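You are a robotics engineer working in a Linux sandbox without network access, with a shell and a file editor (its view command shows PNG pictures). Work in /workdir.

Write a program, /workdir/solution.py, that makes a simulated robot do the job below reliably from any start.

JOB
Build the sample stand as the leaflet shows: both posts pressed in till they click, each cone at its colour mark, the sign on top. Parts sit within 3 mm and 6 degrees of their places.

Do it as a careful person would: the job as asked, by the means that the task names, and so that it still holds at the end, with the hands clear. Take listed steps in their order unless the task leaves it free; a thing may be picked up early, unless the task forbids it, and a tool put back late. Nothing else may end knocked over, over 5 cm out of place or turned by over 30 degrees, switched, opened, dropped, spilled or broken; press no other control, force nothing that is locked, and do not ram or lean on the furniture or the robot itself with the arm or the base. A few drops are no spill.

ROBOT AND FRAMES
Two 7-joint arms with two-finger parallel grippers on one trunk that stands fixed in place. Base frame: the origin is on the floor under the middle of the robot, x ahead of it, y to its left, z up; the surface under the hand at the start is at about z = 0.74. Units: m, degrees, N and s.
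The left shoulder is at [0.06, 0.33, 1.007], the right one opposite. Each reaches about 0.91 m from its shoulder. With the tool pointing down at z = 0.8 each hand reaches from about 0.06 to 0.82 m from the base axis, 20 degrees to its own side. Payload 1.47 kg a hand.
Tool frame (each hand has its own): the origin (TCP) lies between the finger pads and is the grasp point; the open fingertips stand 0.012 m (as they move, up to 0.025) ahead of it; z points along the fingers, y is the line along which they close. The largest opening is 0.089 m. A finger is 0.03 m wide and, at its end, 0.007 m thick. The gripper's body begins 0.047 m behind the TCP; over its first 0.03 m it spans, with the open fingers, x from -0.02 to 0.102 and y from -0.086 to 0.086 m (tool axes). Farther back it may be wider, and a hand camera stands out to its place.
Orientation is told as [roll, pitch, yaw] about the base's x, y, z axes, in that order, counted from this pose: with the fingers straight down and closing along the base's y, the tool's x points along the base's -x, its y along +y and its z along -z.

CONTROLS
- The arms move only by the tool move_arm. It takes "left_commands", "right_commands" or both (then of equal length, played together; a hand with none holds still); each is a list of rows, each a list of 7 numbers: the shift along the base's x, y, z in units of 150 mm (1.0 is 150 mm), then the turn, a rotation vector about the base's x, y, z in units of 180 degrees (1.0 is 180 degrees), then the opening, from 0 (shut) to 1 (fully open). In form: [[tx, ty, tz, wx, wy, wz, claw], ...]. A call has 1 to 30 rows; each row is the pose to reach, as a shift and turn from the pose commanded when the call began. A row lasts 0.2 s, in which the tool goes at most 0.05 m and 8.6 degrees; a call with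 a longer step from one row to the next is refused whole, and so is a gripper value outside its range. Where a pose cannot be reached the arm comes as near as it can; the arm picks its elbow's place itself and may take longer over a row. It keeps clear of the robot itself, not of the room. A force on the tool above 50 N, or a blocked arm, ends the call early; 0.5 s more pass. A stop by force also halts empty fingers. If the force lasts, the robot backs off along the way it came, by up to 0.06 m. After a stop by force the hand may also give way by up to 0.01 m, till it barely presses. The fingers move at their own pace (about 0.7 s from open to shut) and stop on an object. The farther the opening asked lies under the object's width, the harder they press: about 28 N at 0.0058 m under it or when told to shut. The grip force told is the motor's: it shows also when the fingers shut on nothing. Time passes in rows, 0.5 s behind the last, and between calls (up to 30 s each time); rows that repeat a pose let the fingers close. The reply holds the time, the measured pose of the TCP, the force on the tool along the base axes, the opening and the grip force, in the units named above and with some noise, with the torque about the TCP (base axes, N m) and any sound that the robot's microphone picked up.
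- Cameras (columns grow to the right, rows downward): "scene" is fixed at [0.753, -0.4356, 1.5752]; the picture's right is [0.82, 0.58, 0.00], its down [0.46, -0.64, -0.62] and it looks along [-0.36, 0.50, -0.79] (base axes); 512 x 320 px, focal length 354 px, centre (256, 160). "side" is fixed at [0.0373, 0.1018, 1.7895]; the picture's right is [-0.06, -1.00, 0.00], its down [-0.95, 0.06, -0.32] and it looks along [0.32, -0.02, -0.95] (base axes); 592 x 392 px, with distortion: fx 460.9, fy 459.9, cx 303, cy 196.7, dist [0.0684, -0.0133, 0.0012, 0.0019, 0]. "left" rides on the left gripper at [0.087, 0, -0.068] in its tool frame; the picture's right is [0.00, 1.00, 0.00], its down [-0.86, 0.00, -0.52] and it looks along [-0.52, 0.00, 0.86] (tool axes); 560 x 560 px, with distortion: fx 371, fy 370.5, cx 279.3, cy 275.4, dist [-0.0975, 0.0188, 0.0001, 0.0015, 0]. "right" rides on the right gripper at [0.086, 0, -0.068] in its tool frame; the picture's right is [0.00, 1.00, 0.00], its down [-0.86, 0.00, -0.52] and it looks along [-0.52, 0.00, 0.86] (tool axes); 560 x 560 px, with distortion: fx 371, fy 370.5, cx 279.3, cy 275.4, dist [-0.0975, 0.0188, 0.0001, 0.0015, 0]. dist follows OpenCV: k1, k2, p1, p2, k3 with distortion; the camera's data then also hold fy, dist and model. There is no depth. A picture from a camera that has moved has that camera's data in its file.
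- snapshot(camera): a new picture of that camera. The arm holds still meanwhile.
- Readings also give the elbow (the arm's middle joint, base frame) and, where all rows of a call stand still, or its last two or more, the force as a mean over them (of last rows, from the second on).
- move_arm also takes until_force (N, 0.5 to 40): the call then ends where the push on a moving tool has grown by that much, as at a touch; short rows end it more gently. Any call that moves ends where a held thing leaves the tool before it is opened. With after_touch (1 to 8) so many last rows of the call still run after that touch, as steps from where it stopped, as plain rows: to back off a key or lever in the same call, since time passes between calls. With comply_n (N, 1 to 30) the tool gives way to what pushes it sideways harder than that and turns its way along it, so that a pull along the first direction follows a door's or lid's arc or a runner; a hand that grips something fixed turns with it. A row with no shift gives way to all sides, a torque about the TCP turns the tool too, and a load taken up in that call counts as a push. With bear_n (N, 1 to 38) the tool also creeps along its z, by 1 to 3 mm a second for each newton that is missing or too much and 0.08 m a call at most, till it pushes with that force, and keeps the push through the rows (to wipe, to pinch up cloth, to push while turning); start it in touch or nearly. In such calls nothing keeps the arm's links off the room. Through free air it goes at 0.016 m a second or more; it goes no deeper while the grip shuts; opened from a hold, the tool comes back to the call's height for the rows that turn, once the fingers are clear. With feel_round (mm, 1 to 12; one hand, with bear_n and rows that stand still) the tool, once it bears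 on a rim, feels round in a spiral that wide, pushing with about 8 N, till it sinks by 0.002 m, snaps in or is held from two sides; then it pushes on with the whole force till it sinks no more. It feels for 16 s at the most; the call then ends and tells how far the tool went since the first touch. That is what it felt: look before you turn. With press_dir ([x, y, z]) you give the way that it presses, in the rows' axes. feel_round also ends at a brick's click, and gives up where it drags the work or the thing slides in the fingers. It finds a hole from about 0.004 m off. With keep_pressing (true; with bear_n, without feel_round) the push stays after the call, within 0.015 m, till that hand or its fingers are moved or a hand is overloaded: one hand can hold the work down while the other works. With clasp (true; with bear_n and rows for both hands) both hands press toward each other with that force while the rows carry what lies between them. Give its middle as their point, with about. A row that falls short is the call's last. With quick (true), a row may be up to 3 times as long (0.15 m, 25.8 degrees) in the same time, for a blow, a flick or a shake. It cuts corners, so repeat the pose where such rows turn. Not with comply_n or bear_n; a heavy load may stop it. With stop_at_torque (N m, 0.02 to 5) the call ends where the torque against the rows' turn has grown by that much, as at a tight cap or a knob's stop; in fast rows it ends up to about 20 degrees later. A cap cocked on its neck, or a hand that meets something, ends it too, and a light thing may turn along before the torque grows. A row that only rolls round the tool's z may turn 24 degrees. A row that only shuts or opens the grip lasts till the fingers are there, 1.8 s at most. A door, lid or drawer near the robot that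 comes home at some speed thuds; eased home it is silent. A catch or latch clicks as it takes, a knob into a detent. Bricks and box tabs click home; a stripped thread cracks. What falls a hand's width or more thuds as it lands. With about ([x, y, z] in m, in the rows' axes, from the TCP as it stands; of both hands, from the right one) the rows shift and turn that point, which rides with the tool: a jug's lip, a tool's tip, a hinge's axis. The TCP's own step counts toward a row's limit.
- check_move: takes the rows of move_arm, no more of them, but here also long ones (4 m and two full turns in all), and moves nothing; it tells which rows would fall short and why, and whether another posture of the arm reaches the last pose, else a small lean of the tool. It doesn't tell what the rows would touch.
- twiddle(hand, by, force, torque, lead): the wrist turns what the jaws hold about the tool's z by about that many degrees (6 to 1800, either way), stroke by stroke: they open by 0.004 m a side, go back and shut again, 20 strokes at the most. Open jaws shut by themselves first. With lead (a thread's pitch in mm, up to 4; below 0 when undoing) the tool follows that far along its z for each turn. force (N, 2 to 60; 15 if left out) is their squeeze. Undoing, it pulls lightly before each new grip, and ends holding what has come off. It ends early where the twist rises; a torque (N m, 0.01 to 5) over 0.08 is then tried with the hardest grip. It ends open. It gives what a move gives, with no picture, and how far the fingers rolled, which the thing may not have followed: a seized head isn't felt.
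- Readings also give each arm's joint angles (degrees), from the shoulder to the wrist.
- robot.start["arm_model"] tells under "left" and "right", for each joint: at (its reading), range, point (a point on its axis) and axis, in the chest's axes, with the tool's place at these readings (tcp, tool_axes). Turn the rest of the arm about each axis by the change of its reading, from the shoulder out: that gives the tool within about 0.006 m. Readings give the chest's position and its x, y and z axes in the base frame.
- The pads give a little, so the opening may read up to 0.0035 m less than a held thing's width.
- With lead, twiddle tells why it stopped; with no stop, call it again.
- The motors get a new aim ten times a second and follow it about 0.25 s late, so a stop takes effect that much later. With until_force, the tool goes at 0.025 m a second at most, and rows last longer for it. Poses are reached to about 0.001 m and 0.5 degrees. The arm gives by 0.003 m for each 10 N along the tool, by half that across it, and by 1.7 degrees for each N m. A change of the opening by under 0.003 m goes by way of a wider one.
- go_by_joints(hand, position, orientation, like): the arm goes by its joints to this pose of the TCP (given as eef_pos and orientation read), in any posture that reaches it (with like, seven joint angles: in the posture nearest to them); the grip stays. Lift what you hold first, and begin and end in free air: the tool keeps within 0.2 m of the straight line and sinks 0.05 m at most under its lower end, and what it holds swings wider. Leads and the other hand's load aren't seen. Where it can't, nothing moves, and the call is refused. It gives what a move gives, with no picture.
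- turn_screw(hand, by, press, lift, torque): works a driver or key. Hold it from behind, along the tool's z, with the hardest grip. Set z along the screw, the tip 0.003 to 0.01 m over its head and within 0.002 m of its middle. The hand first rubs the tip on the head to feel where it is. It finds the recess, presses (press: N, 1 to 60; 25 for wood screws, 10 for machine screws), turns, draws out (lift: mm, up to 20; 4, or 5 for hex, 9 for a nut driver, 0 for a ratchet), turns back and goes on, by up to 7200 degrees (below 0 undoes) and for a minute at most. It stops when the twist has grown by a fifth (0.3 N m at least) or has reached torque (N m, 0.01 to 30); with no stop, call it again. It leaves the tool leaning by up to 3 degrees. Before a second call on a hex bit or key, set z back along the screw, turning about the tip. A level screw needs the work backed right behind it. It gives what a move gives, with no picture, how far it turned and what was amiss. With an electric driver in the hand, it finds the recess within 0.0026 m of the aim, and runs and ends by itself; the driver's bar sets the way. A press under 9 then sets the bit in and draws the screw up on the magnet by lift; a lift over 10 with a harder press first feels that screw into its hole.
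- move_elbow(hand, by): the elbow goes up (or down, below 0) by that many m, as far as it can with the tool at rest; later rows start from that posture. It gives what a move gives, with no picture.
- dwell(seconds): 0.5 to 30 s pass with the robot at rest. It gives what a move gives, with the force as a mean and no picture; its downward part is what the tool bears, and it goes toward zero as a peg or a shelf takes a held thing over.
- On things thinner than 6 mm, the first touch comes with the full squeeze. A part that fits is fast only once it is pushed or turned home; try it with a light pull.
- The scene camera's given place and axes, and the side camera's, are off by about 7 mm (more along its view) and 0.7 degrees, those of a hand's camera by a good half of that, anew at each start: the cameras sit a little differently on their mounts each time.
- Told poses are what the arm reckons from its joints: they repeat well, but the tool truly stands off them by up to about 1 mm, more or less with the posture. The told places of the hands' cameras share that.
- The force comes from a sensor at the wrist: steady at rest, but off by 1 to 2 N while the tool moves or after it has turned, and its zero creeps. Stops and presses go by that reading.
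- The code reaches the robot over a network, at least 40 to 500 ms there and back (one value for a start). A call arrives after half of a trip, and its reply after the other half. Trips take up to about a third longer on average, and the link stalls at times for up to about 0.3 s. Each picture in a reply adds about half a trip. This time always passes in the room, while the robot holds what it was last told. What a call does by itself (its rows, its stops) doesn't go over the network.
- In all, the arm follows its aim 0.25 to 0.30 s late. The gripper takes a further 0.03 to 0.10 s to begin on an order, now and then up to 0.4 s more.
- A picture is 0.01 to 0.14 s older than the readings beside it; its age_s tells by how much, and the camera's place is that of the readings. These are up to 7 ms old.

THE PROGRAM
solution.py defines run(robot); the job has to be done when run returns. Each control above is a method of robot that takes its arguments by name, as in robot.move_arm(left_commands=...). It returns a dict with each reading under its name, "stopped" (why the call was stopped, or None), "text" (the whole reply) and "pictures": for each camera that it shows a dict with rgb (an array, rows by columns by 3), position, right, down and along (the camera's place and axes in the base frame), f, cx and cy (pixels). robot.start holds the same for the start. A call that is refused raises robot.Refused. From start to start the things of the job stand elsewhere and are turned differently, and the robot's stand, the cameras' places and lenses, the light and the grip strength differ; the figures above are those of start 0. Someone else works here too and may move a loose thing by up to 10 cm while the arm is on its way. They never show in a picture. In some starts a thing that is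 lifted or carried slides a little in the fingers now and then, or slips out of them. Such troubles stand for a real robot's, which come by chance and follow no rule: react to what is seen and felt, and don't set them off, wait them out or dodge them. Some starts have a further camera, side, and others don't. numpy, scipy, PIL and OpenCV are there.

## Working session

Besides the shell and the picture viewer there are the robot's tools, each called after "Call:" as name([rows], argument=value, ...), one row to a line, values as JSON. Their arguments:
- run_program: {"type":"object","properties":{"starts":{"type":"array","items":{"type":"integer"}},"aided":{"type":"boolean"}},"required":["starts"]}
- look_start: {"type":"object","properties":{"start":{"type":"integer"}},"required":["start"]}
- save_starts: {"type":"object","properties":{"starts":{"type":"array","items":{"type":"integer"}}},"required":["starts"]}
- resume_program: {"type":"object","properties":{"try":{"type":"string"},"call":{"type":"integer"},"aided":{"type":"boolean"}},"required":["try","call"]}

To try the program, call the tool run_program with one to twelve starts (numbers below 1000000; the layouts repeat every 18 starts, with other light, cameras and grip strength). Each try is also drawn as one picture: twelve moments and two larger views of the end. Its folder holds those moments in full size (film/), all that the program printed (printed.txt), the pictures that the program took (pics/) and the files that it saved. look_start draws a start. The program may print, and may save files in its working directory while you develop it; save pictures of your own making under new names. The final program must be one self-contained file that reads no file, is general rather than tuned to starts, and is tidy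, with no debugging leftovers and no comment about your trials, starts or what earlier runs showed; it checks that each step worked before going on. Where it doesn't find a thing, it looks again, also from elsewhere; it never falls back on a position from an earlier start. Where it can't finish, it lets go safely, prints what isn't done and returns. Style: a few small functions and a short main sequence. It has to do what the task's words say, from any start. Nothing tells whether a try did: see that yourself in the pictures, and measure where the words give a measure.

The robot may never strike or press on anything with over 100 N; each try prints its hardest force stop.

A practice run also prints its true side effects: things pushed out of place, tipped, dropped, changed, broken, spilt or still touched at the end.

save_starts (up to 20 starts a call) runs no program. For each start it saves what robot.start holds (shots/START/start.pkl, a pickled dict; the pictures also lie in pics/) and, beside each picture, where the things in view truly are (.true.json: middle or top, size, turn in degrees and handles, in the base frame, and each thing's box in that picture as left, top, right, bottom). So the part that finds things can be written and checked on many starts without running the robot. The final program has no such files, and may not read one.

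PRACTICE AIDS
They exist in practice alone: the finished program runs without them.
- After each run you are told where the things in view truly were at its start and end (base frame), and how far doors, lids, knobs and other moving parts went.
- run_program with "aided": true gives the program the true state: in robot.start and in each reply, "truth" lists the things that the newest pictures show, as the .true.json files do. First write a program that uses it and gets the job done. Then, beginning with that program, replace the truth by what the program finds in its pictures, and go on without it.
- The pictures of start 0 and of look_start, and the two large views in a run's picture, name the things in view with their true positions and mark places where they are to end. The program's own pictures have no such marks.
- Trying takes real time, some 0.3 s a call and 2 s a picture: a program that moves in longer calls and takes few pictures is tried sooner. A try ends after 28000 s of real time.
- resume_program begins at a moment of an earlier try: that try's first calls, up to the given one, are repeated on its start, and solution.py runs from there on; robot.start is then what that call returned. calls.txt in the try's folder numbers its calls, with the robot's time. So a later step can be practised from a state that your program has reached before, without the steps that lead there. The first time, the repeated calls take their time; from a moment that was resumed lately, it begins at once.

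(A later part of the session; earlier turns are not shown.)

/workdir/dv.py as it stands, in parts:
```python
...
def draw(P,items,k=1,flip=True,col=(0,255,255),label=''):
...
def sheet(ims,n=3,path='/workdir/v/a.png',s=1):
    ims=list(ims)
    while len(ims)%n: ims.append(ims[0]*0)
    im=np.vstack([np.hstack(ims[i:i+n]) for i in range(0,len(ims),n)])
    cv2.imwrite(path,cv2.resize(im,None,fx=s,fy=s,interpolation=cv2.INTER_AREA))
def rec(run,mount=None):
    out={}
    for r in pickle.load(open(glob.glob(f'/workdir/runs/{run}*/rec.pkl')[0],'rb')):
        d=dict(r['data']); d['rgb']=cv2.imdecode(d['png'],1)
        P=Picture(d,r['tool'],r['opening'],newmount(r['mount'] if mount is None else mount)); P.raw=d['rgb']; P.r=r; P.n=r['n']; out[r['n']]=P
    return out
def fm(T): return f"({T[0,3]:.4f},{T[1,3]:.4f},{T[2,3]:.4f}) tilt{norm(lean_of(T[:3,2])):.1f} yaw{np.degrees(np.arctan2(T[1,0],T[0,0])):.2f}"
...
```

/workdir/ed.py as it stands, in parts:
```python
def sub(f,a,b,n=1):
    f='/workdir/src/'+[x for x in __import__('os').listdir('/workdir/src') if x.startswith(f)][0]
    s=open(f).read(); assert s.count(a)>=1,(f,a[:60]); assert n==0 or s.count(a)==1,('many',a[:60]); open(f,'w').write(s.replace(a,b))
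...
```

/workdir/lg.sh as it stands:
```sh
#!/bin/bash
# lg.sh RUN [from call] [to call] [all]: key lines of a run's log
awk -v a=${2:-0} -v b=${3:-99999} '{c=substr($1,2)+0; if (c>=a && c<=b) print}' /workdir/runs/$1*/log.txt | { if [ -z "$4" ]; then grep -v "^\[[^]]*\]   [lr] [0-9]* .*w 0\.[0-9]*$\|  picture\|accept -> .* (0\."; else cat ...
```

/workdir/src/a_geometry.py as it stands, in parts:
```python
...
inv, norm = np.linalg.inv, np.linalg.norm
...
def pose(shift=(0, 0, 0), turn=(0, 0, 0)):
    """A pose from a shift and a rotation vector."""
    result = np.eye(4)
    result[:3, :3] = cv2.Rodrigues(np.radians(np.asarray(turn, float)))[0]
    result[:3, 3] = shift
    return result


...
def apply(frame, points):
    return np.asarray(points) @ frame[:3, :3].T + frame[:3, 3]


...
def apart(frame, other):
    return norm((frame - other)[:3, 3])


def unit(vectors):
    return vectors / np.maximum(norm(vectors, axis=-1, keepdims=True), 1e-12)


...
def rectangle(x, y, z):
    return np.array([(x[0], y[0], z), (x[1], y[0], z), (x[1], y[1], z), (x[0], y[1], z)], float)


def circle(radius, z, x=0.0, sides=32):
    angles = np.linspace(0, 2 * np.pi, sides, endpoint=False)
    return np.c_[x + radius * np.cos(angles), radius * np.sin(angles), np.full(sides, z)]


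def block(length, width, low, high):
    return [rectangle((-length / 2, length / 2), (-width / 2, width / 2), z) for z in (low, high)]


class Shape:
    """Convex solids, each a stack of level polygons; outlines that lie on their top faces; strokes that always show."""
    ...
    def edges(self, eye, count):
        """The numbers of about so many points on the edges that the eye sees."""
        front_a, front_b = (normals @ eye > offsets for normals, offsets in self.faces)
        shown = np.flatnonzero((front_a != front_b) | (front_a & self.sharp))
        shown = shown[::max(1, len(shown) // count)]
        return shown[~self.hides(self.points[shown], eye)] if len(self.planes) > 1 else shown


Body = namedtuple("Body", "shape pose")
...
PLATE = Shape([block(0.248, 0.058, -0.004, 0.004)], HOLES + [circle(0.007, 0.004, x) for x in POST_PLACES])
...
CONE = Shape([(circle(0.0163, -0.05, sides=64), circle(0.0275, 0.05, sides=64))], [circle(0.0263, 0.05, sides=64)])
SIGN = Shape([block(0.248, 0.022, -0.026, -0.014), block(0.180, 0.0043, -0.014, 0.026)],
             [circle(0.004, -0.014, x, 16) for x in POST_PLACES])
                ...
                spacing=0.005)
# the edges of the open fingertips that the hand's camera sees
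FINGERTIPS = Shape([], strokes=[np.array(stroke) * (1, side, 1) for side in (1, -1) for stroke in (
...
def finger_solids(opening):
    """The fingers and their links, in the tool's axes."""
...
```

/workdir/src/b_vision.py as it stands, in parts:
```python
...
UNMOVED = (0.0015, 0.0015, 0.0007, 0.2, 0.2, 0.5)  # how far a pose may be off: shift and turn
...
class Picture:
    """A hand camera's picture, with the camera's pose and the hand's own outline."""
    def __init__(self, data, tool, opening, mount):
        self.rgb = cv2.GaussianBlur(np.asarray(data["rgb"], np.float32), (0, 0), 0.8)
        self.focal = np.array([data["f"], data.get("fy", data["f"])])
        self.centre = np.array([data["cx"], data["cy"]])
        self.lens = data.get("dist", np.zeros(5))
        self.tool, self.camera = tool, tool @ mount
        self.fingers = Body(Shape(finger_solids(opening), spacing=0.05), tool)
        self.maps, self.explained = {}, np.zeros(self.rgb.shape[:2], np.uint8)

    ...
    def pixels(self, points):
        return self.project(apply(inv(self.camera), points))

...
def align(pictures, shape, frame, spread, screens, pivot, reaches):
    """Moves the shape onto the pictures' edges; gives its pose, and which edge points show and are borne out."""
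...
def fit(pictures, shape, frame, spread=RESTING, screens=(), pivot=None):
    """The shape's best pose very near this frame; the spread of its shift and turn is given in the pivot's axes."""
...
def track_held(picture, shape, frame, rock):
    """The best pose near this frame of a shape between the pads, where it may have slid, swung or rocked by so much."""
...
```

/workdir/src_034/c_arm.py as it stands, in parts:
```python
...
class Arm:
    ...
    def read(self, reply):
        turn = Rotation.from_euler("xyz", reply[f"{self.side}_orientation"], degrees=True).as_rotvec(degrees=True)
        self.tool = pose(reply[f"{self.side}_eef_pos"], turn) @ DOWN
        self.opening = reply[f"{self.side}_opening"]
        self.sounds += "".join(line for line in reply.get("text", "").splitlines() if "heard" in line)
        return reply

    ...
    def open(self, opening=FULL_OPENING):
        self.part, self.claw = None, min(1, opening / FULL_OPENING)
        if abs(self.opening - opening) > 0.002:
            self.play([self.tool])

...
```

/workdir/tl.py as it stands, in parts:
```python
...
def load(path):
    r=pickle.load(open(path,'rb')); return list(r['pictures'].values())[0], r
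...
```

View /workdir/v/a.png

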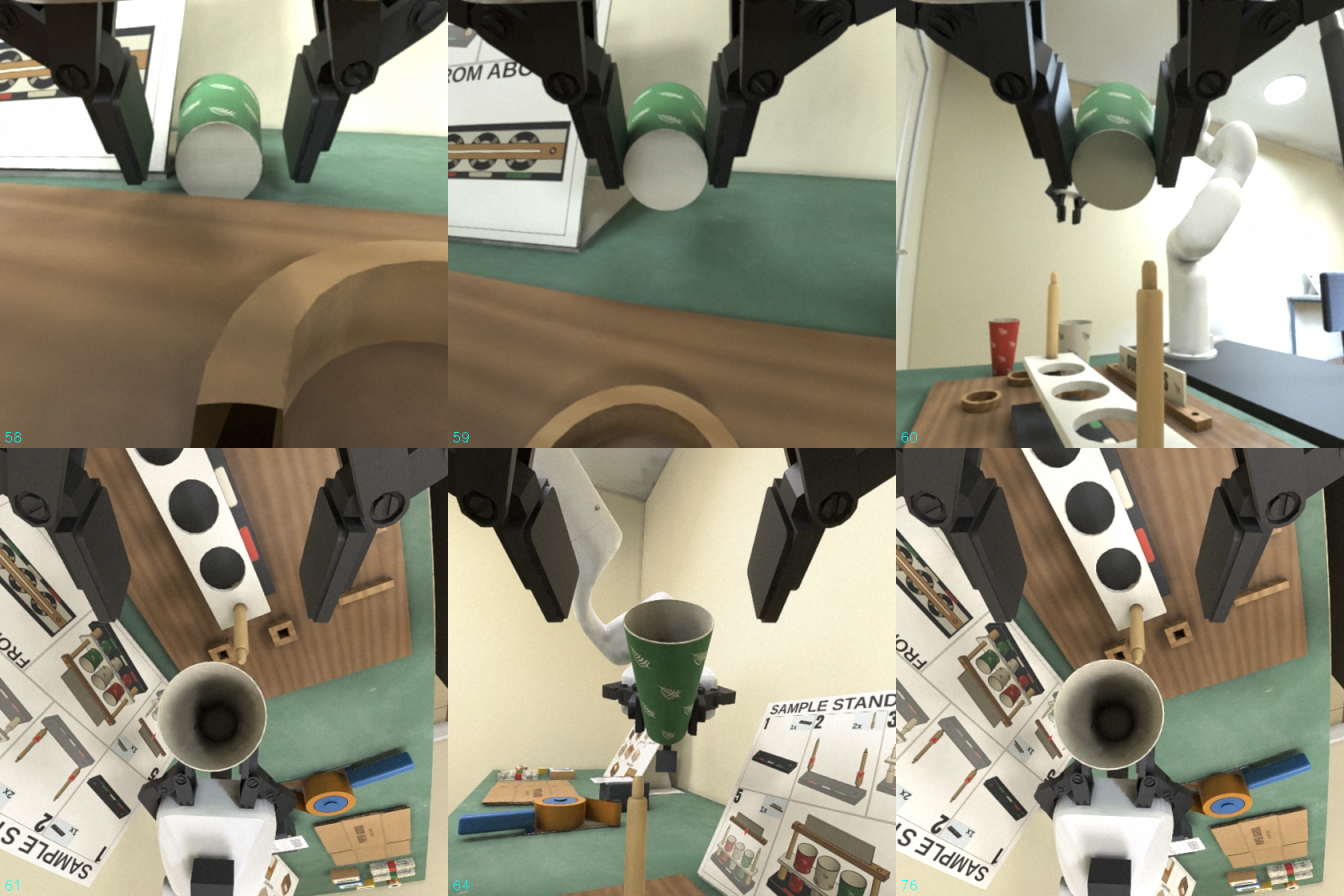

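```bash
cd /workdir && cat > t55.py <<'EOF'
from dv import *
R=rec('035_start34')
ims=[]
for n in (59,60,61,64):
    P=R[n]; T=[T for a,T,s in P.r['known'] if a=='cone 3'][0]
    ims.append(draw(P,[(CONE,T)],2,label=f'{n} prior')[250:810,280:840])
P=R[59]; T=[T for a,T,s in P.r['known'] if a=='cone 3'][0]
s=track_held(P,CONE,T,5); print(fm(s.pose),s.share,s.views)
h=fit([P],CONE,T,(0.0015,0.002,0.001,0.5,1,0.5),pivot=P.tool); print(fm(h.pose),h.share,h.views)
ims.append(draw(P,[(CONE,s.pose)],2,label='fit')[100:660,280:840]);ims.append(draw(P,[(CONE,h.pose)],2,label='here')[100:660,280:840])
sheet(ims,3,s=0.8)
EOF
python t55.py
```

```text
(0.6410,-0.1412,0.7939) tilt102.9 yaw-176.87 0.9500841412712822 0.6123595505617978
(0.6380,-0.1416,0.8106) tilt83.9 yaw16.59 0.7507437260962952 0.38461538461538464
```

View /workdir/v/a.png

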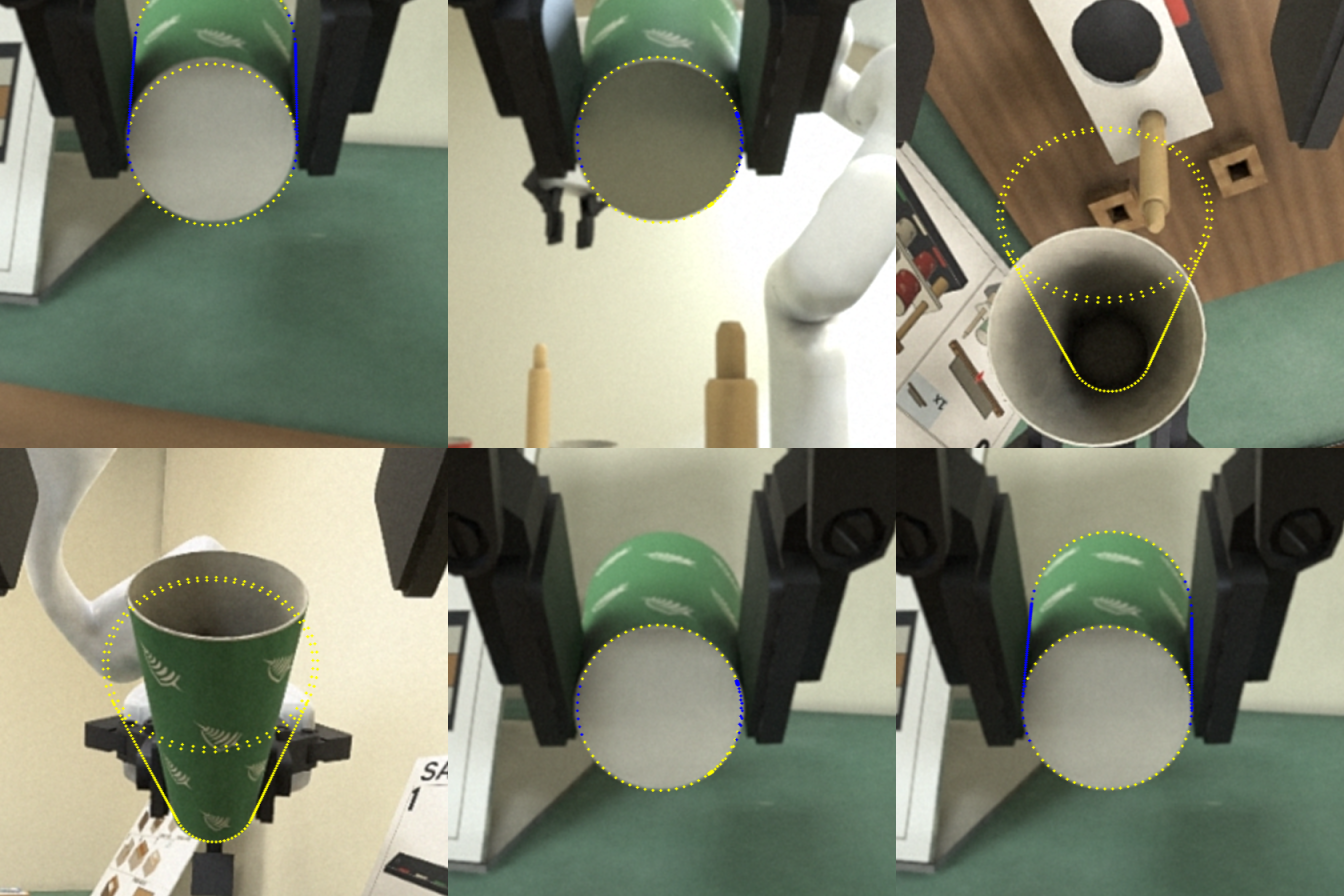

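```bash
cd /workdir && grep -o "the [a-z]* [a-z ]*leant on.*" runs/0[1-3]*/text.txt | awk -F: '{print $1, $2}' | sed 's#runs/##; s#/text.txt##' | sort | uniq -c | sort -k2 | tail -40; python - <<'EOF'
import json,glob
for f in glob.glob('/workdir/shots/0/pics/*.true.json')[:4]:
    for t in json.load(open(f))['things']:
        if 'board' in t['name'] or 'base' in t['name']: print(t)
EOF
n=$(grep "DROP hole" runs/035_start41/log.txt | tail -1 | sed 's/^\[\([0-9]*\).*/\1/'); W=190 ./lg.sh 035_start41 $((n)) $((n+75)) all | grep  "picture\|PLATE (\|DROP\|plan_pick\|TROUBLE\|STOP\|w 0.0[0-6]" | head -90
```

```text
      1 035_start34 the left wrist leant on something, up to 6 N
{'name': 'slate stand base', 'centre': [0.435, 0.12, 0.762], 'size': [0.256, 0.08, 0.02], 'yaw': -90.0, 'tilt': 0, 'foot_top_z': [0.752, 0.772], 'box': [229, 155, 339, 196]}
{'name': 'sample kit board', 'centre': [0.405, 0.12, 0.754], 'size': [0.62, 0.34, 0.028], 'yaw': -90.0, 'tilt': 0, 'foot_top_z': [0.74, 0.768], 'box': [150, 117, 426, 265]}
{'name': 'slate stand base', 'centre': [0.435, 0.12, 0.762], 'size': [0.256, 0.08, 0.02], 'yaw': -90.0, 'tilt': 0, 'foot_top_z': [0.752, 0.772], 'box': [244, 127, 315, 198]}
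{'name': 'sample kit board', 'centre': [0.405, 0.12, 0.754], 'size': [0.62, 0.34, 0.028], 'yaw': -90.0, 'tilt': 0, 'foot_top_z': [0.74, 0.768], 'box': [158, 82, 368, 273]}
{'name': 'slate stand base', 'centre': [0.435, 0.12, 0.762], 'size': [0.256, 0.08, 0.02], 'yaw': -90.0, 'tilt': 0, 'foot_top_z': [0.752, 0.772], 'box': [339, 86, 579, 187]}
{'name': 'sample kit board', 'centre': [0.405, 0.12, 0.754], 'size': [0.62, 0.34, 0.028], 'yaw': -90.0, 'tilt': 0, 'foot_top_z': [0.74, 0.768], 'box': [116, -19, 580, 265]}
{'name': 'slate stand base', 'centre': [0.435, 0.12, 0.762], 'size': [0.256, 0.08, 0.02], 'yaw': -90.0, 'tilt': 0, 'foot_top_z': [0.752, 0.772], 'box': [-15, 25, 88, 139]}
{'name': 'sample kit board', 'centre': [0.405, 0.12, 0.754], 'size': [0.62, 0.34, 0.028], 'yaw': -90.0, 'tilt': 0, 'foot_top_z': [0.74, 0.768], 'box': [-19, -24, 287, 234]}
[96] DROP hole plate 0.4 (0.2949,0.0401,0.8764) tilt0.1 yaw89.9
[99]   l 1  [0.3008, -0.017, 0.9549] [-0.3, 0.1, 89.7] F [0.0, 0.3, -0.2] w 0.0632
[99] travel TROUBLE it slipped out of the fingers
[99] fit_in TROUBLE it slipped out of the fingers
[100]   l 17  [0.2415, -0.0229, 1.0504] [0.1, 0.0, -5.7] F [-0.1, -0.4, 0.3] w 0.0632
[102]   picture 31
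[102] track -> PLATE (0.4350,-0.0300,0.8206) yaw-90.0 share 0.13 views 0.9
[104]   picture 32
[104] track -> PLATE (0.4227,-0.0315,0.8219) tilt0.2 yaw-92.5 share 0.21 views 0.9
[106]   picture 33
[106] track -> PLATE (0.2930,0.0823,0.7682) yaw89.2 share 0.81 views 1.0
[109]   picture 34
[110] plan_pick -> left grip 0 (0.2932,0.0943,0.7782) yaw89.2
[113]   picture 35
[113] track -> PLATE (0.2932,0.0825,0.7683) yaw89.3 share 0.96 views 0.8
[116]   picture 36
[116] track -> PLATE (0.2929,0.0821,0.7681) yaw89.2 share 0.65 views 0.8
[118]   l 1  [0.2932, 0.0943, 0.7784] [-0.2, -0.1, 89.6] F [-0.1, 0.2, -0.1] w 0.058
[119]   l 4  [0.293, 0.0944, 0.8187] [0.0, -0.1, 89.5] F [0.0, 0.0, -1.1] w 0.058
[120]   picture 37
[120] track_held -> PLATE (0.2928,0.0824,0.8024) tilt3.8 yaw89.4 share 0.67 views 0.8 moved(tool) [-0.   0.1  6. ] [ 0.  -3.7  0.1]
[122]   l 10  [0.3007, -0.0169, 0.9597] [0.1, 3.7, 89.9] F [0.1, 0.2, -1.1] w 0.058
[123]   picture 38
[123] track_held -> PLATE (0.3006,-0.0299,0.9443) tilt0.1 yaw89.8 share 0.65 views 0.8 moved(tool) [ 0. -0. -0.] [-0.  0. -0.]
[123] fit_in TROUBLE it does not lie properly in the fingers
[124]   picture 39
[124] track_held -> PLATE (0.3006,-0.0299,0.9443) tilt0.1 yaw89.8 share 0.65 views 0.8 moved(tool) [ 0. -0. -0.] [ 0.  0. -0.]
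[125]   picture 40
[125] track_held -> PLATE (0.3006,-0.0299,0.9443) tilt0.1 yaw89.8 share 0.65 views 0.8 moved(tool) [ 0. -0. -0.] [-0.  0. -0.]
[126]   picture 41
[126] track_held -> PLATE (0.3006,-0.0299,0.9443) tilt0.1 yaw89.8 share 0.65 views 0.8 moved(tool) [ 0. -0. -0.] [-0.  0. -0.]
[127]   picture 42
[127] track_held -> PLATE (0.3006,-0.0299,0.9443) tilt0.1 yaw89.8 share 0.65 views 0.8 moved(tool) [ 0. -0. -0.] [-0.  0. -0.]
[128]   picture 43
[128] track_held -> PLATE (0.3006,-0.0299,0.9443) tilt0.1 yaw89.8 share 0.64 views 0.8 moved(tool) [ 0. -0. -0.] [ 0.  0. -0.]
[129]   l 10  [0.2936, 0.0957, 0.8213] [-0.2, 3.9, 89.4] F [0.3, 0.0, -1.3] w 0.058
[130]   l 22 uf3 [0.2939, 0.0953, 0.7845] [-0.3, 4.0, 89.4] F [-0.4, 0.5, 1.6] w 0.058 STOP 15 (left hand): the force on the tool changed
[135]   picture 44
[135] track -> PLATE (0.2937,0.0818,0.7689) tilt0.4 yaw89.3 share 0.79 views 1.0
[137]   picture 45
[138] plan_pick -> left grip 0 (0.2938,0.0938,0.7789) yaw89.3
[141]   picture 46
[141] track -> PLATE (0.2936,0.0822,0.7685) yaw89.4 share 0.94 views 0.8
[144]   picture 47
[144] track -> PLATE (0.2939,0.0826,0.7682) yaw89.3 share 0.65 views 0.8
[146]   l 1  [0.294, 0.0943, 0.7786] [-0.2, 0.0, 89.5] F [-0.6, 0.1, 0.0] w 0.058
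[147]   l 4  [0.2935, 0.0944, 0.8183] [-0.1, 0.0, 89.5] F [-0.1, 0.2, -1.0] w 0.058
[148]   picture 48
[148] track_held -> PLATE (0.2932,0.0823,0.8078) tilt0.2 yaw89.3 share 0.67 views 0.7 moved(tool) [ 0.1  0.2 -0.2] [-0.1 -0.2  0.2]
[150]   l 10  [0.3007, -0.0177, 0.9553] [0.1, 0.3, 89.9] F [-0.6, -0.4, -0.8] w 0.058
[151]   picture 49
[151] track_held -> PLATE (0.3005,-0.0299,0.9450) tilt0.3 yaw89.7 share 0.65 views 0.7 moved(tool) [ 0.  -0.  -0.1] [-0.1  0.  -0. ]
[151] fit_in TROUBLE it does not lie properly in the fingers
[152]   picture 50
[152] track_held -> PLATE (0.3005,-0.0299,0.9450) tilt0.3 yaw89.7 share 0.65 views 0.7 moved(tool) [ 0.  -0.  -0.1] [-0.1  0.  -0. ]
[154]   l 5  [0.3006, -0.0176, 0.9551] [-0.3, 0.5, 90.5] F [-0.2, -0.2, -0.8] w 0.058
[155]   picture 51
[155] track_held -> PLATE (0.3006,-0.0299,0.9448) tilt0.3 yaw90.3 share 0.65 views 0.7 moved(tool) [ 0. -0. -0.] [-0.  0. -0.]
[156]   l 6  [0.4357, -0.0181, 0.9546] [-0.2, -0.2, 90.1] F [-0.4, 0.0, -0.9] w 0.058
[157]   picture 52
[157] track_held -> PLATE (0.4356,-0.0302,0.9442) tilt0.4 yaw89.9 share 0.66 views 0.7 moved(tool) [-0.  0.  0.] [-0. -0.  0.]
[158]   l 3  [0.4349, -0.018, 0.9406] [0.0, 0.2, 90.1] F [0.4, -0.2, -1.0] w 0.058
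[159]   l 29 uf4 [0.4347, -0.0179, 0.8828] [0.0, 0.2, 90.1] F [-0.6, 0.0, -0.9] w 0.058
[160]   l 29 uf4 [0.4356, -0.0182, 0.8315] [0.0, 0.2, 90.1] F [-0.1, -0.3, 0.3] w 0.058 STOP 28 (left hand): the force on the tool changed
[165]   picture 53
[165] track -> PLATE (0.4357,-0.0308,0.8212) tilt0.2 yaw89.8 share 0.83 views 0.9
[168]   picture 54
[169] plan_pick -> right grip 0 (0.4635,-0.2537,0.8469) yaw-29.8
```

```bash
cd /workdir && cat > t55.py <<'EOF'
from dv import *
R=rec('035_start41')
ims=[]
def dbg(P,sh,T):
    im=np.ascontiguousarray(P.raw[...,::-1])
    f,shown,borne=align([P],sh,T,[0.0002]*3+[0.01]*3,(),pose(T[:3,3]),(3,2))
    px=P.pixels(apply(f,sh.points[shown]))
    for u,b,l in zip(px,borne,sh.lengthwise[shown]): cv2.circle(im,tuple(int(v) for v in u),1,(0,255,0) if b>0.5 else (0,0,255),-1)
    lw=sh.lengthwise[shown]; print(P.n,borne[lw].sum().round(1),lw.sum(),borne[~lw].sum().round(1),(~lw).sum())
    return im[::-1,::-1].copy()
if __name__=='__main__':
  for n in (29,36,38):
    P=R[n]; T=[T for a,T,s in R[n].r['known'] if a=='hole plate'][0]; print(fm(T))
    ims.append(dbg(P,PLATE,fit([P],PLATE,T,UNMOVED).pose))
  sheet(ims,3,s=0.85)
EOF
python t55.py; grep -h "track_held -> PLATE" runs/035_start41/log.txt | head -2;  grep -h "track_held -> PLATE" runs/0[23]*/log.txt | sed 's/.*share \([0-9.]*\).*/\1/' | sort | uniq -c | tr '\n' ' '
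```

```text
(0.2899,0.1102,0.7683) tilt0.0 yaw89.96
29 186.3 238 128.0 225
(0.2932,0.0825,0.7683) tilt0.0 yaw89.28
36 181.5 236 121.6 221
(0.3005,-0.0299,0.9443) tilt0.1 yaw89.80
38 156.6 198 118.8 225
[95 219s cpu38] track_held -> PLATE (0.2894,0.1101,0.8080) tilt0.1 yaw89.8 share 0.67 views 0.7 moved(tool) [0.3 0.  0. ] [-0.  -0.2 -0.2]
[120 269s cpu43] track_held -> PLATE (0.2928,0.0824,0.8024) tilt3.8 yaw89.4 share 0.67 views 0.8 moved(tool) [-0.   0.1  6. ] [ 0.  -3.7  0.1]
      1 0.64       8 0.65       1 0.66       3 0.67       1 0.76       2 0.78       2 0.79       3 0.80       3 0.81       4 0.82       5 0.83       9 0.84      10 0.85       8 0.86       4 0.87       7 0.88       6 0.89       3 0.90 
```

View /workdir/v/a.png

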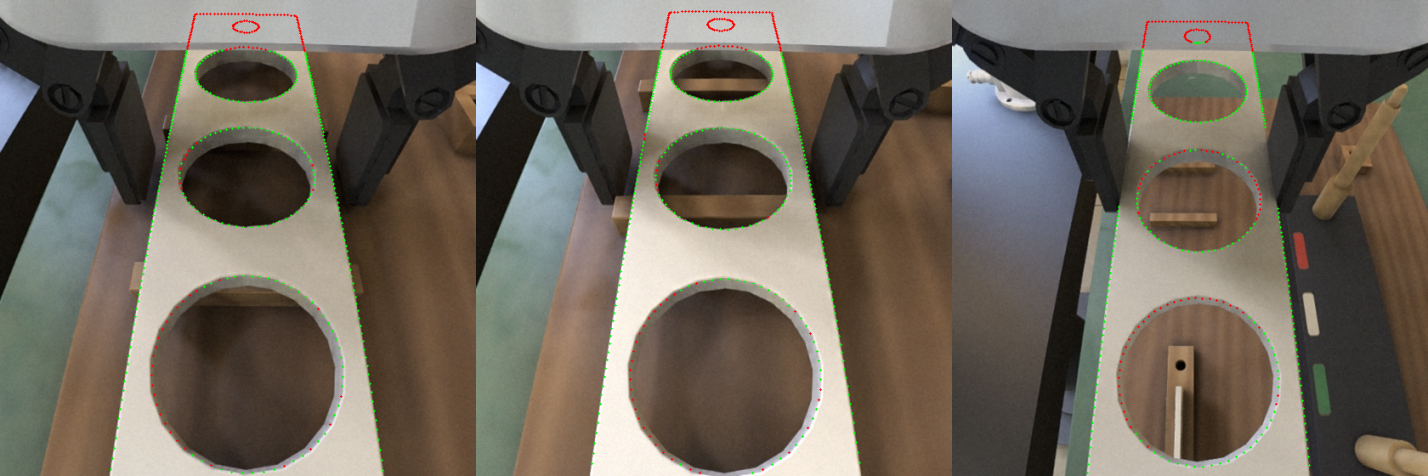

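```bash
cd /workdir && cp -r src src_035 && cat ed.py && cat > t56.py <<'EOF'
from dv import *
body=Shape([[rectangle(x, (-0.053, 0.053), z) for x, z in (((-0.04, 0.04), -0.19), ((-0.021, 0.031), -0.047))]],spacing=0.002)
ims=[]
for s in range(34,46):
    R=pickle.load(open(f'runs/035_start{s}/rec.pkl','rb'))
    for side in ('left','right'):
        r=[r for r in R if r['side']==side][12]
        d=dict(r['data']); d['rgb']=cv2.imdecode(d['png'],1); P=Picture(d,r['tool'],r['opening'],r['mount']); P.raw=d['rgb']
        if side=='left': print(s,d['f'],d['rgb'].shape,r['mount'][:3,3].round(4),r['mount'][:3,2].round(3))
        im=cv2.resize(draw(P,[(body,P.tool)],1,label=f'{s} {side}'),(560,560))[:140]
        cv2.putText(im,f'{s} {side}',(230,130),0,0.55,(255,255,0),1); ims.append(im)
sheet(ims,3,s=0.8)
EOF
python t56.py
```

```text
def sub(f,a,b,n=1):
    f='/workdir/src/'+[x for x in __import__('os').listdir('/workdir/src') if x.startswith(f)][0]
    s=open(f).read(); assert s.count(a)>=1,(f,a[:60]); assert n==0 or s.count(a)==1,('many',a[:60]); open(f,'w').write(s.replace(a,b))
def redef(f,name,new):
    import re
    f='/workdir/src/'+[x for x in __import__('os').listdir('/workdir/src') if x.startswith(f)][0]
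    s=open(f).read(); m=re.search(r'^def '+name+r'\(.*?(?=^\S|\Z)',s+'',re.S|re.M) if False else None
    lines=s.split('\n'); i=[k for k,l in enumerate(lines) if l.lstrip().startswith('def '+name+'(')]; assert len(i)==1,(name,i); i=i[0]
    ind=len(lines[i])-len(lines[i].lstrip()); j=i+1
    while j<len(lines) and (not lines[j].strip() or len(lines[j])-len(lines[j].lstrip())>ind): j+=1
    while not lines[j-1].strip(): j-=1
    lines[i:j]=new.strip('\n').split('\n') if new.strip() else []
    open(f,'w').write('\n'.join(lines))
34 371.0 (560, 560, 3) [ 0.0897 -0.0017 -0.07  ] [-0.522 -0.003  0.853]
35 371.0 (560, 560, 3) [ 0.0902 -0.0054 -0.0657] [-0.518 -0.007  0.856]
36 371.0 (560, 560, 3) [ 0.083  -0.0001 -0.0652] [-0.521  0.001  0.854]
37 371.0 (560, 560, 3) [ 0.081   0.0041 -0.0681] [-0.511  0.005  0.86 ]
38 371.0 (560, 560, 3) [ 0.0862 -0.0056 -0.069 ] [-0.518  0.     0.855]Traceback (most recent call last):
  File "/workdir/t56.py", line 7, in <module>
    r=[r for r in R if r['side']==side][12]
      ~~~~~~~~~~~~~~~~~~~~~~~~~~~~~~~~~^^^^
IndexError: list index out of range
```

View /workdir/v/a.png

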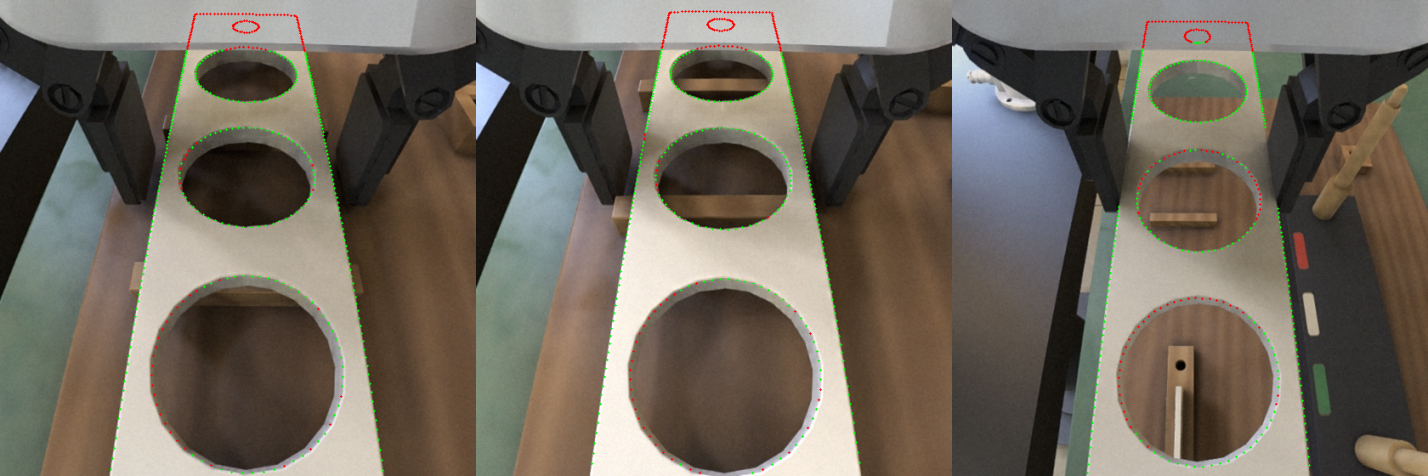

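```bash
cd /workdir && sed -i 's/\]\[12\]/][5]/; s/if side==.left.: print/print/' t56.py && python t56.py
```

```text
34 371.0 (560, 560, 3) [ 0.0855  0.0001 -0.0684] [-0.517  0.002  0.856]
34 371.0 (560, 560, 3) [ 0.0896 -0.0037 -0.0686] [-0.519 -0.001  0.855]
35 371.0 (560, 560, 3) [ 0.0861  0.0002 -0.0683] [-0.516 -0.     0.856]
35 371.0 (560, 560, 3) [ 0.0812 -0.0031 -0.065 ] [-0.514  0.002  0.858]
36 371.0 (560, 560, 3) [ 0.0874  0.0009 -0.068 ] [-0.517  0.     0.856]
36 371.0 (560, 560, 3) [ 0.092  -0.001  -0.0698] [-0.517  0.007  0.856]
37 371.0 (560, 560, 3) [ 0.086   0.0002 -0.0685] [-0.517 -0.001  0.856]
37 371.0 (560, 560, 3) [ 0.0895 -0.0026 -0.073 ] [-0.52   0.003  0.854]
38 371.0 (560, 560, 3) [ 0.0867  0.0006 -0.0684] [-0.518 -0.     0.856]
38 371.0 (560, 560, 3) [ 0.0865  0.0018 -0.0682] [-0.513 -0.002  0.858]
39 371.0 (560, 560, 3) [ 0.0857 -0.0002 -0.0679] [-0.517  0.     0.856]
39 371.0 (560, 560, 3) [ 0.0875 -0.0032 -0.0652] [-0.515  0.002  0.857]
40 371.0 (560, 560, 3) [ 0.0865  0.0012 -0.0683] [-0.516 -0.001  0.857]
40 371.0 (560, 560, 3) [ 0.0861  0.0028 -0.0683] [-0.512 -0.011  0.859]
41 371.0 (560, 560, 3) [ 0.0871 -0.0007 -0.0657] [-0.519 -0.     0.855]
41 371.0 (560, 560, 3) [ 0.0891  0.0034 -0.0694] [-0.521  0.003  0.854]
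42 371.0 (560, 560, 3) [ 0.0871  0.     -0.0684] [-0.516  0.001  0.856]
42 371.0 (560, 560, 3) [ 0.0909 -0.0001 -0.0766] [-0.518  0.002  0.855]
43 371.0 (560, 560, 3) [ 0.0876  0.0007 -0.0684] [-0.517 -0.002  0.856]
43 371.0 (560, 560, 3) [ 0.0835  0.0018 -0.066 ] [-0.516  0.001  0.856]
44 371.0 (560, 560, 3) [ 0.0863 -0.0001 -0.0682] [-0.517 -0.     0.856]
44 371.0 (560, 560, 3) [ 0.0858  0.001  -0.0642] [-0.513  0.001  0.858]
45 371.0 (560, 560, 3) [ 0.0858  0.0002 -0.0684] [-0.517  0.001  0.856]
45 371.0 (560, 560, 3) [ 0.0832  0.0029 -0.0628] [-0.518  0.009  0.855]
```

View /workdir/v/a.png

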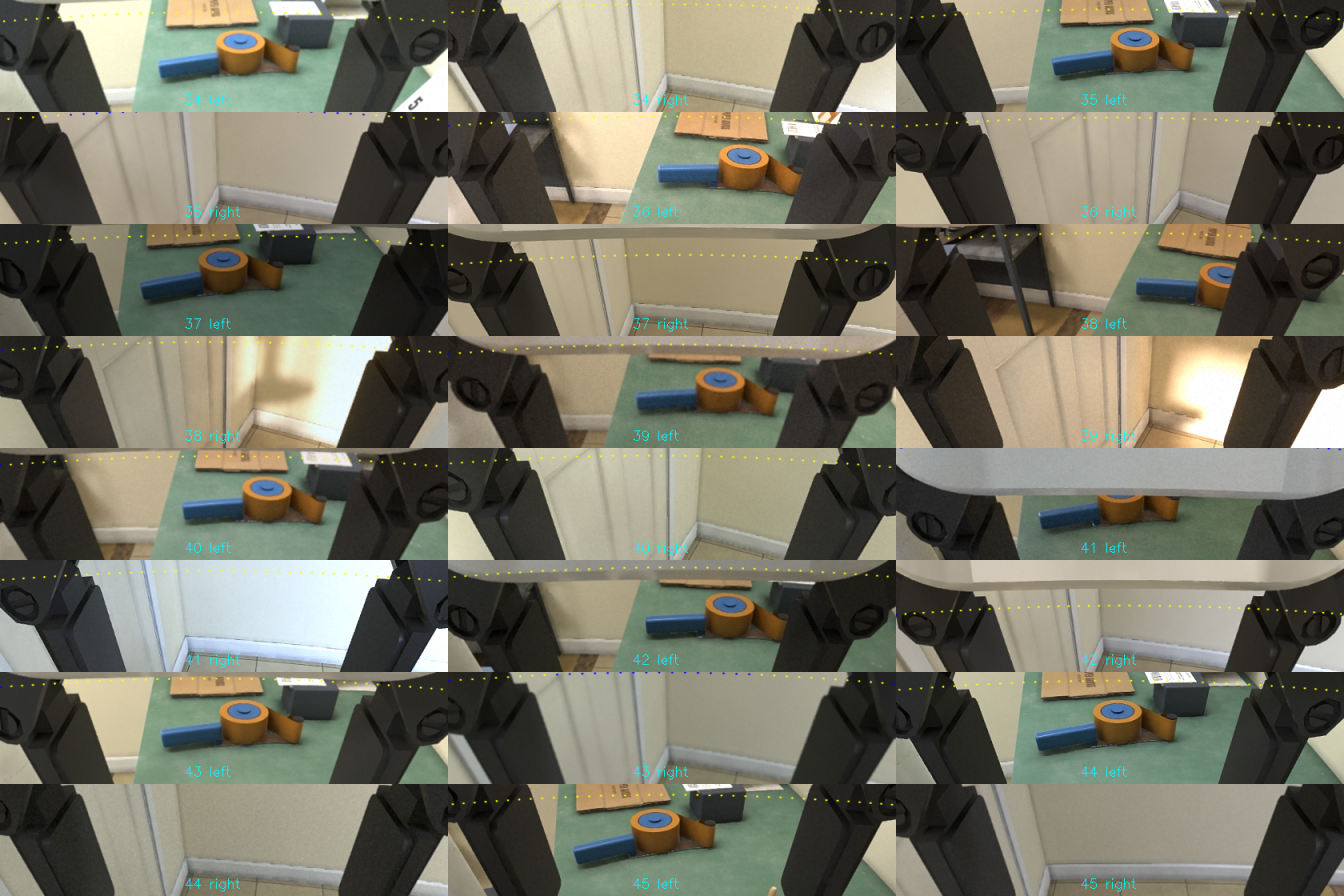

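```bash
cd /workdir && grep -l "held.pkl" t*.py && python - <<'EOF'
from ed import *
# vision
sub('b','self.fingers = Body(Shape(finger_solids(opening), spacing=0.05), tool)','self.fingers = Body(Shape(finger_solids(opening) + [PALM], spacing=0.05), tool)')
sub('a','''# the edges of the open fingertips that the hand's camera sees''','''PALM = block(0.042, 0.106, -0.1, -0.047)
# the edges of the open fingertips that the hand's camera sees''')
sub('a','''        """The numbers of about so many points on the edges that the eye sees."""''','''        """The numbers of about so many points on the edges that the eye sees, other than end-on."""''')
sub('a','''        shown = shown[::max(1, len(shown) // count)]
''','''        shown = shown[::max(1, len(shown) // count)]
        shown = shown[abs(np.sum(unit(self.points[shown] - eye) * self.tangents[shown], 1)) < 0.985]
''')
EOF
cat > t57.py <<'EOF'
"""re-run track_held on recorded held pictures; report differences from the logged results"""
from dv import *
import re
for run in sys.argv[1:]:
    log=open(f'runs/{run}/log.txt').read(); R=rec(run)
    for n,name,x,y,z,share in re.findall(r'picture (\d+)\n.*track_held -> (\w+) \((\S+),(\S+),(\S+)\).* share (\S+)',log):
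        P=R[int(n)]; sh=globals()[name]; T=P.tool@P.r['load']
        s=track_held(P,sh,T,5 if sh is CONE else 0); d=norm(s.pose[:3,3]-np.array([x,y,z],float))
        if d>0.001 or abs(s.share-float(share))>0.05 or s.share<0.6: print(run,n,name,f'{d*1e3:.1f} mm',share,f'{s.share:.2f}/{s.views:.1f}',f'moved {apart(s.pose,T)*1e3:.1f}',flush=True)
EOF
export OMP_NUM_THREADS=1 OPENBLAS_NUM_THREADS=1; (python t57.py 035_start3{4,5,6,7,8,9} > d1.txt 2>&1 & python t57.py 035_start4{0,1,2,3,4,5} > d2.txt 2>&1; wait); cat d1.txt d2.txt
```

```text
t40.py
t41.py
035_start34 26 POST 0.1 mm 0.60 0.60/0.8 moved 0.2
035_start34 59 CONE 16.9 mm 0.95 0.75/0.4 moved 0.8
035_start34 60 CONE 0.1 mm 0.87 0.68/0.7 moved 0.5
035_start34 62 CONE 1.4 mm 0.94 0.68/0.8 moved 0.1
035_start34 63 CONE 0.1 mm 0.94 0.74/0.7 moved 0.0
035_start34 65 CONE 0.1 mm 0.93 0.74/0.7 moved 0.1
035_start34 66 CONE 0.1 mm 0.95 0.73/0.7 moved 0.1
035_start34 68 CONE 0.1 mm 0.96 0.75/0.7 moved 0.1
035_start34 69 CONE 0.1 mm 0.94 0.74/0.7 moved 0.2
035_start34 71 CONE 0.1 mm 0.94 0.74/0.7 moved 0.1
035_start34 72 CONE 0.0 mm 0.95 0.74/0.7 moved 0.1
035_start34 74 CONE 0.1 mm 0.96 0.75/0.7 moved 0.2
035_start34 75 CONE 0.2 mm 0.94 0.75/0.7 moved 0.1
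035_start34 163 SIGN 0.8 mm 0.80 0.74/0.4 moved 0.4
035_start39 30 PLATE 0.1 mm 0.83 0.88/0.7 moved 0.5
035_start39 31 PLATE 0.1 mm 0.78 0.84/0.6 moved 0.1
035_start39 72 CONE 0.1 mm 0.60 0.60/0.8 moved 0.4
035_start41 30 PLATE 0.0 mm 0.67 0.84/0.6 moved 0.3
035_start41 37 PLATE 0.1 mm 0.67 0.83/0.6 moved 6.0
035_start41 38 PLATE 0.1 mm 0.65 0.80/0.6 moved 0.1
035_start41 39 PLATE 0.0 mm 0.65 0.80/0.6 moved 0.1
035_start41 40 PLATE 0.1 mm 0.65 0.80/0.6 moved 0.1
035_start41 41 PLATE 0.0 mm 0.65 0.80/0.6 moved 0.0
035_start41 42 PLATE 0.0 mm 0.65 0.81/0.6 moved 0.1
035_start41 43 PLATE 0.1 mm 0.64 0.79/0.6 moved 0.1
035_start41 48 PLATE 0.1 mm 0.67 0.81/0.6 moved 0.3
035_start41 49 PLATE 0.1 mm 0.65 0.79/0.6 moved 0.1
035_start41 50 PLATE 0.1 mm 0.65 0.80/0.6 moved 0.1
035_start41 51 PLATE 0.0 mm 0.65 0.81/0.6 moved 0.0
035_start41 52 PLATE 0.0 mm 0.66 0.81/0.6 moved 0.0
035_start41 74 CONE 4.0 mm 0.83 0.70/0.8 moved 3.8
035_start41 75 CONE 4.0 mm 0.67 0.54/0.8 moved 0.6
035_start41 109 SIGN 7.8 mm 0.79 0.70/0.3 moved 0.2
035_start42 39 PLATE 0.1 mm 0.79 0.85/0.6 moved 0.0
```

```bash
cd /workdir && grep -n "picture 7[3-7]$\|picture 10[89]$\|picture 110$" -A1 runs/035_start41/log.txt | cut -c1-200; cat > t58.py <<'EOF'
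from t55 import *
ims=[]
for n,sh in ((74,CONE),(75,CONE),(109,SIGN)):
    P=R[n]; s=track_held(P,sh,P.tool@P.r['load'],5 if sh is CONE else 0); print(fm(s.pose),s.share); ims.append(dbg(P,sh,s.pose))
sheet(ims,3,s=0.85)
EOF
python t58.py
```

```text
488:[244 532s cpu73]   picture 73
489-[244 532s cpu73] track -> CONE (0.5957,-0.1912,0.7675) tilt74.4 yaw138.6 share 0.65 views 1.0
--
493:[248 538s cpu73]   picture 74
494-[248 538s cpu73] track_held -> CONE (0.5954,-0.1919,0.8066) tilt74.0 yaw139.5 share 0.83 views 0.9 moved(tool) [-0.7 -0.1 -0. ] [ 0.  -0.1  0. ]
--
499:[253 552s cpu75]   picture 75
500-[253 552s cpu76] track_held -> CONE (0.4481,0.0095,0.9758) tilt112.5 yaw110.1 share 0.67 views 0.9 moved(tool) [ 1.9 -2.2 -3.1] [ 2.6 -0.7  1.3]
--
504:[258 565s cpu76]   picture 76
505-[258 565s cpu76] track -> CONE (0.4456,0.0052,0.9757) tilt112.8 yaw114.2 share 0.87 views 1.0
--
508:[261 572s cpu76]   picture 77
509-[261 572s cpu76] track -> CONE (0.4459,0.0060,0.9765) tilt112.9 yaw110.2 share 0.86 views 1.0
--
752:[383 812s cpu97]   picture 108
753-[383 812s cpu97] track -> SIGN (0.2896,-0.1804,0.7777) tilt0.0 yaw90.0 share 0.78 views 0.8
--
757:[387 816s cpu97]   picture 109
758-[387 816s cpu98] track_held -> SIGN (0.2899,-0.1811,0.8101) tilt3.7 yaw90.0 share 0.79 views 0.3 moved(tool) [-0.5 -0.   7.8] [-0.2  3.5 -0.1]
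--
767:[394 828s cpu98]   picture 110
768-[394 828s cpu98] track -> BASE_WITH_PLATE (0.4349,-0.0297,0.7622) tilt0.0 yaw-90.0 share 0.86 views 0.8
(0.5942,-0.1899,0.8098) tilt75.0 yaw125.58 0.6977051331545359
74 0.0 0 84.0 101
(0.4446,0.0113,0.9755) tilt111.7 yaw114.73 0.5356887586969233
75 0.0 0 47.3 98
(0.2898,-0.1804,0.8179) tilt0.3 yaw89.87 0.699597734633438
109 101.8 128 51.5 82
```

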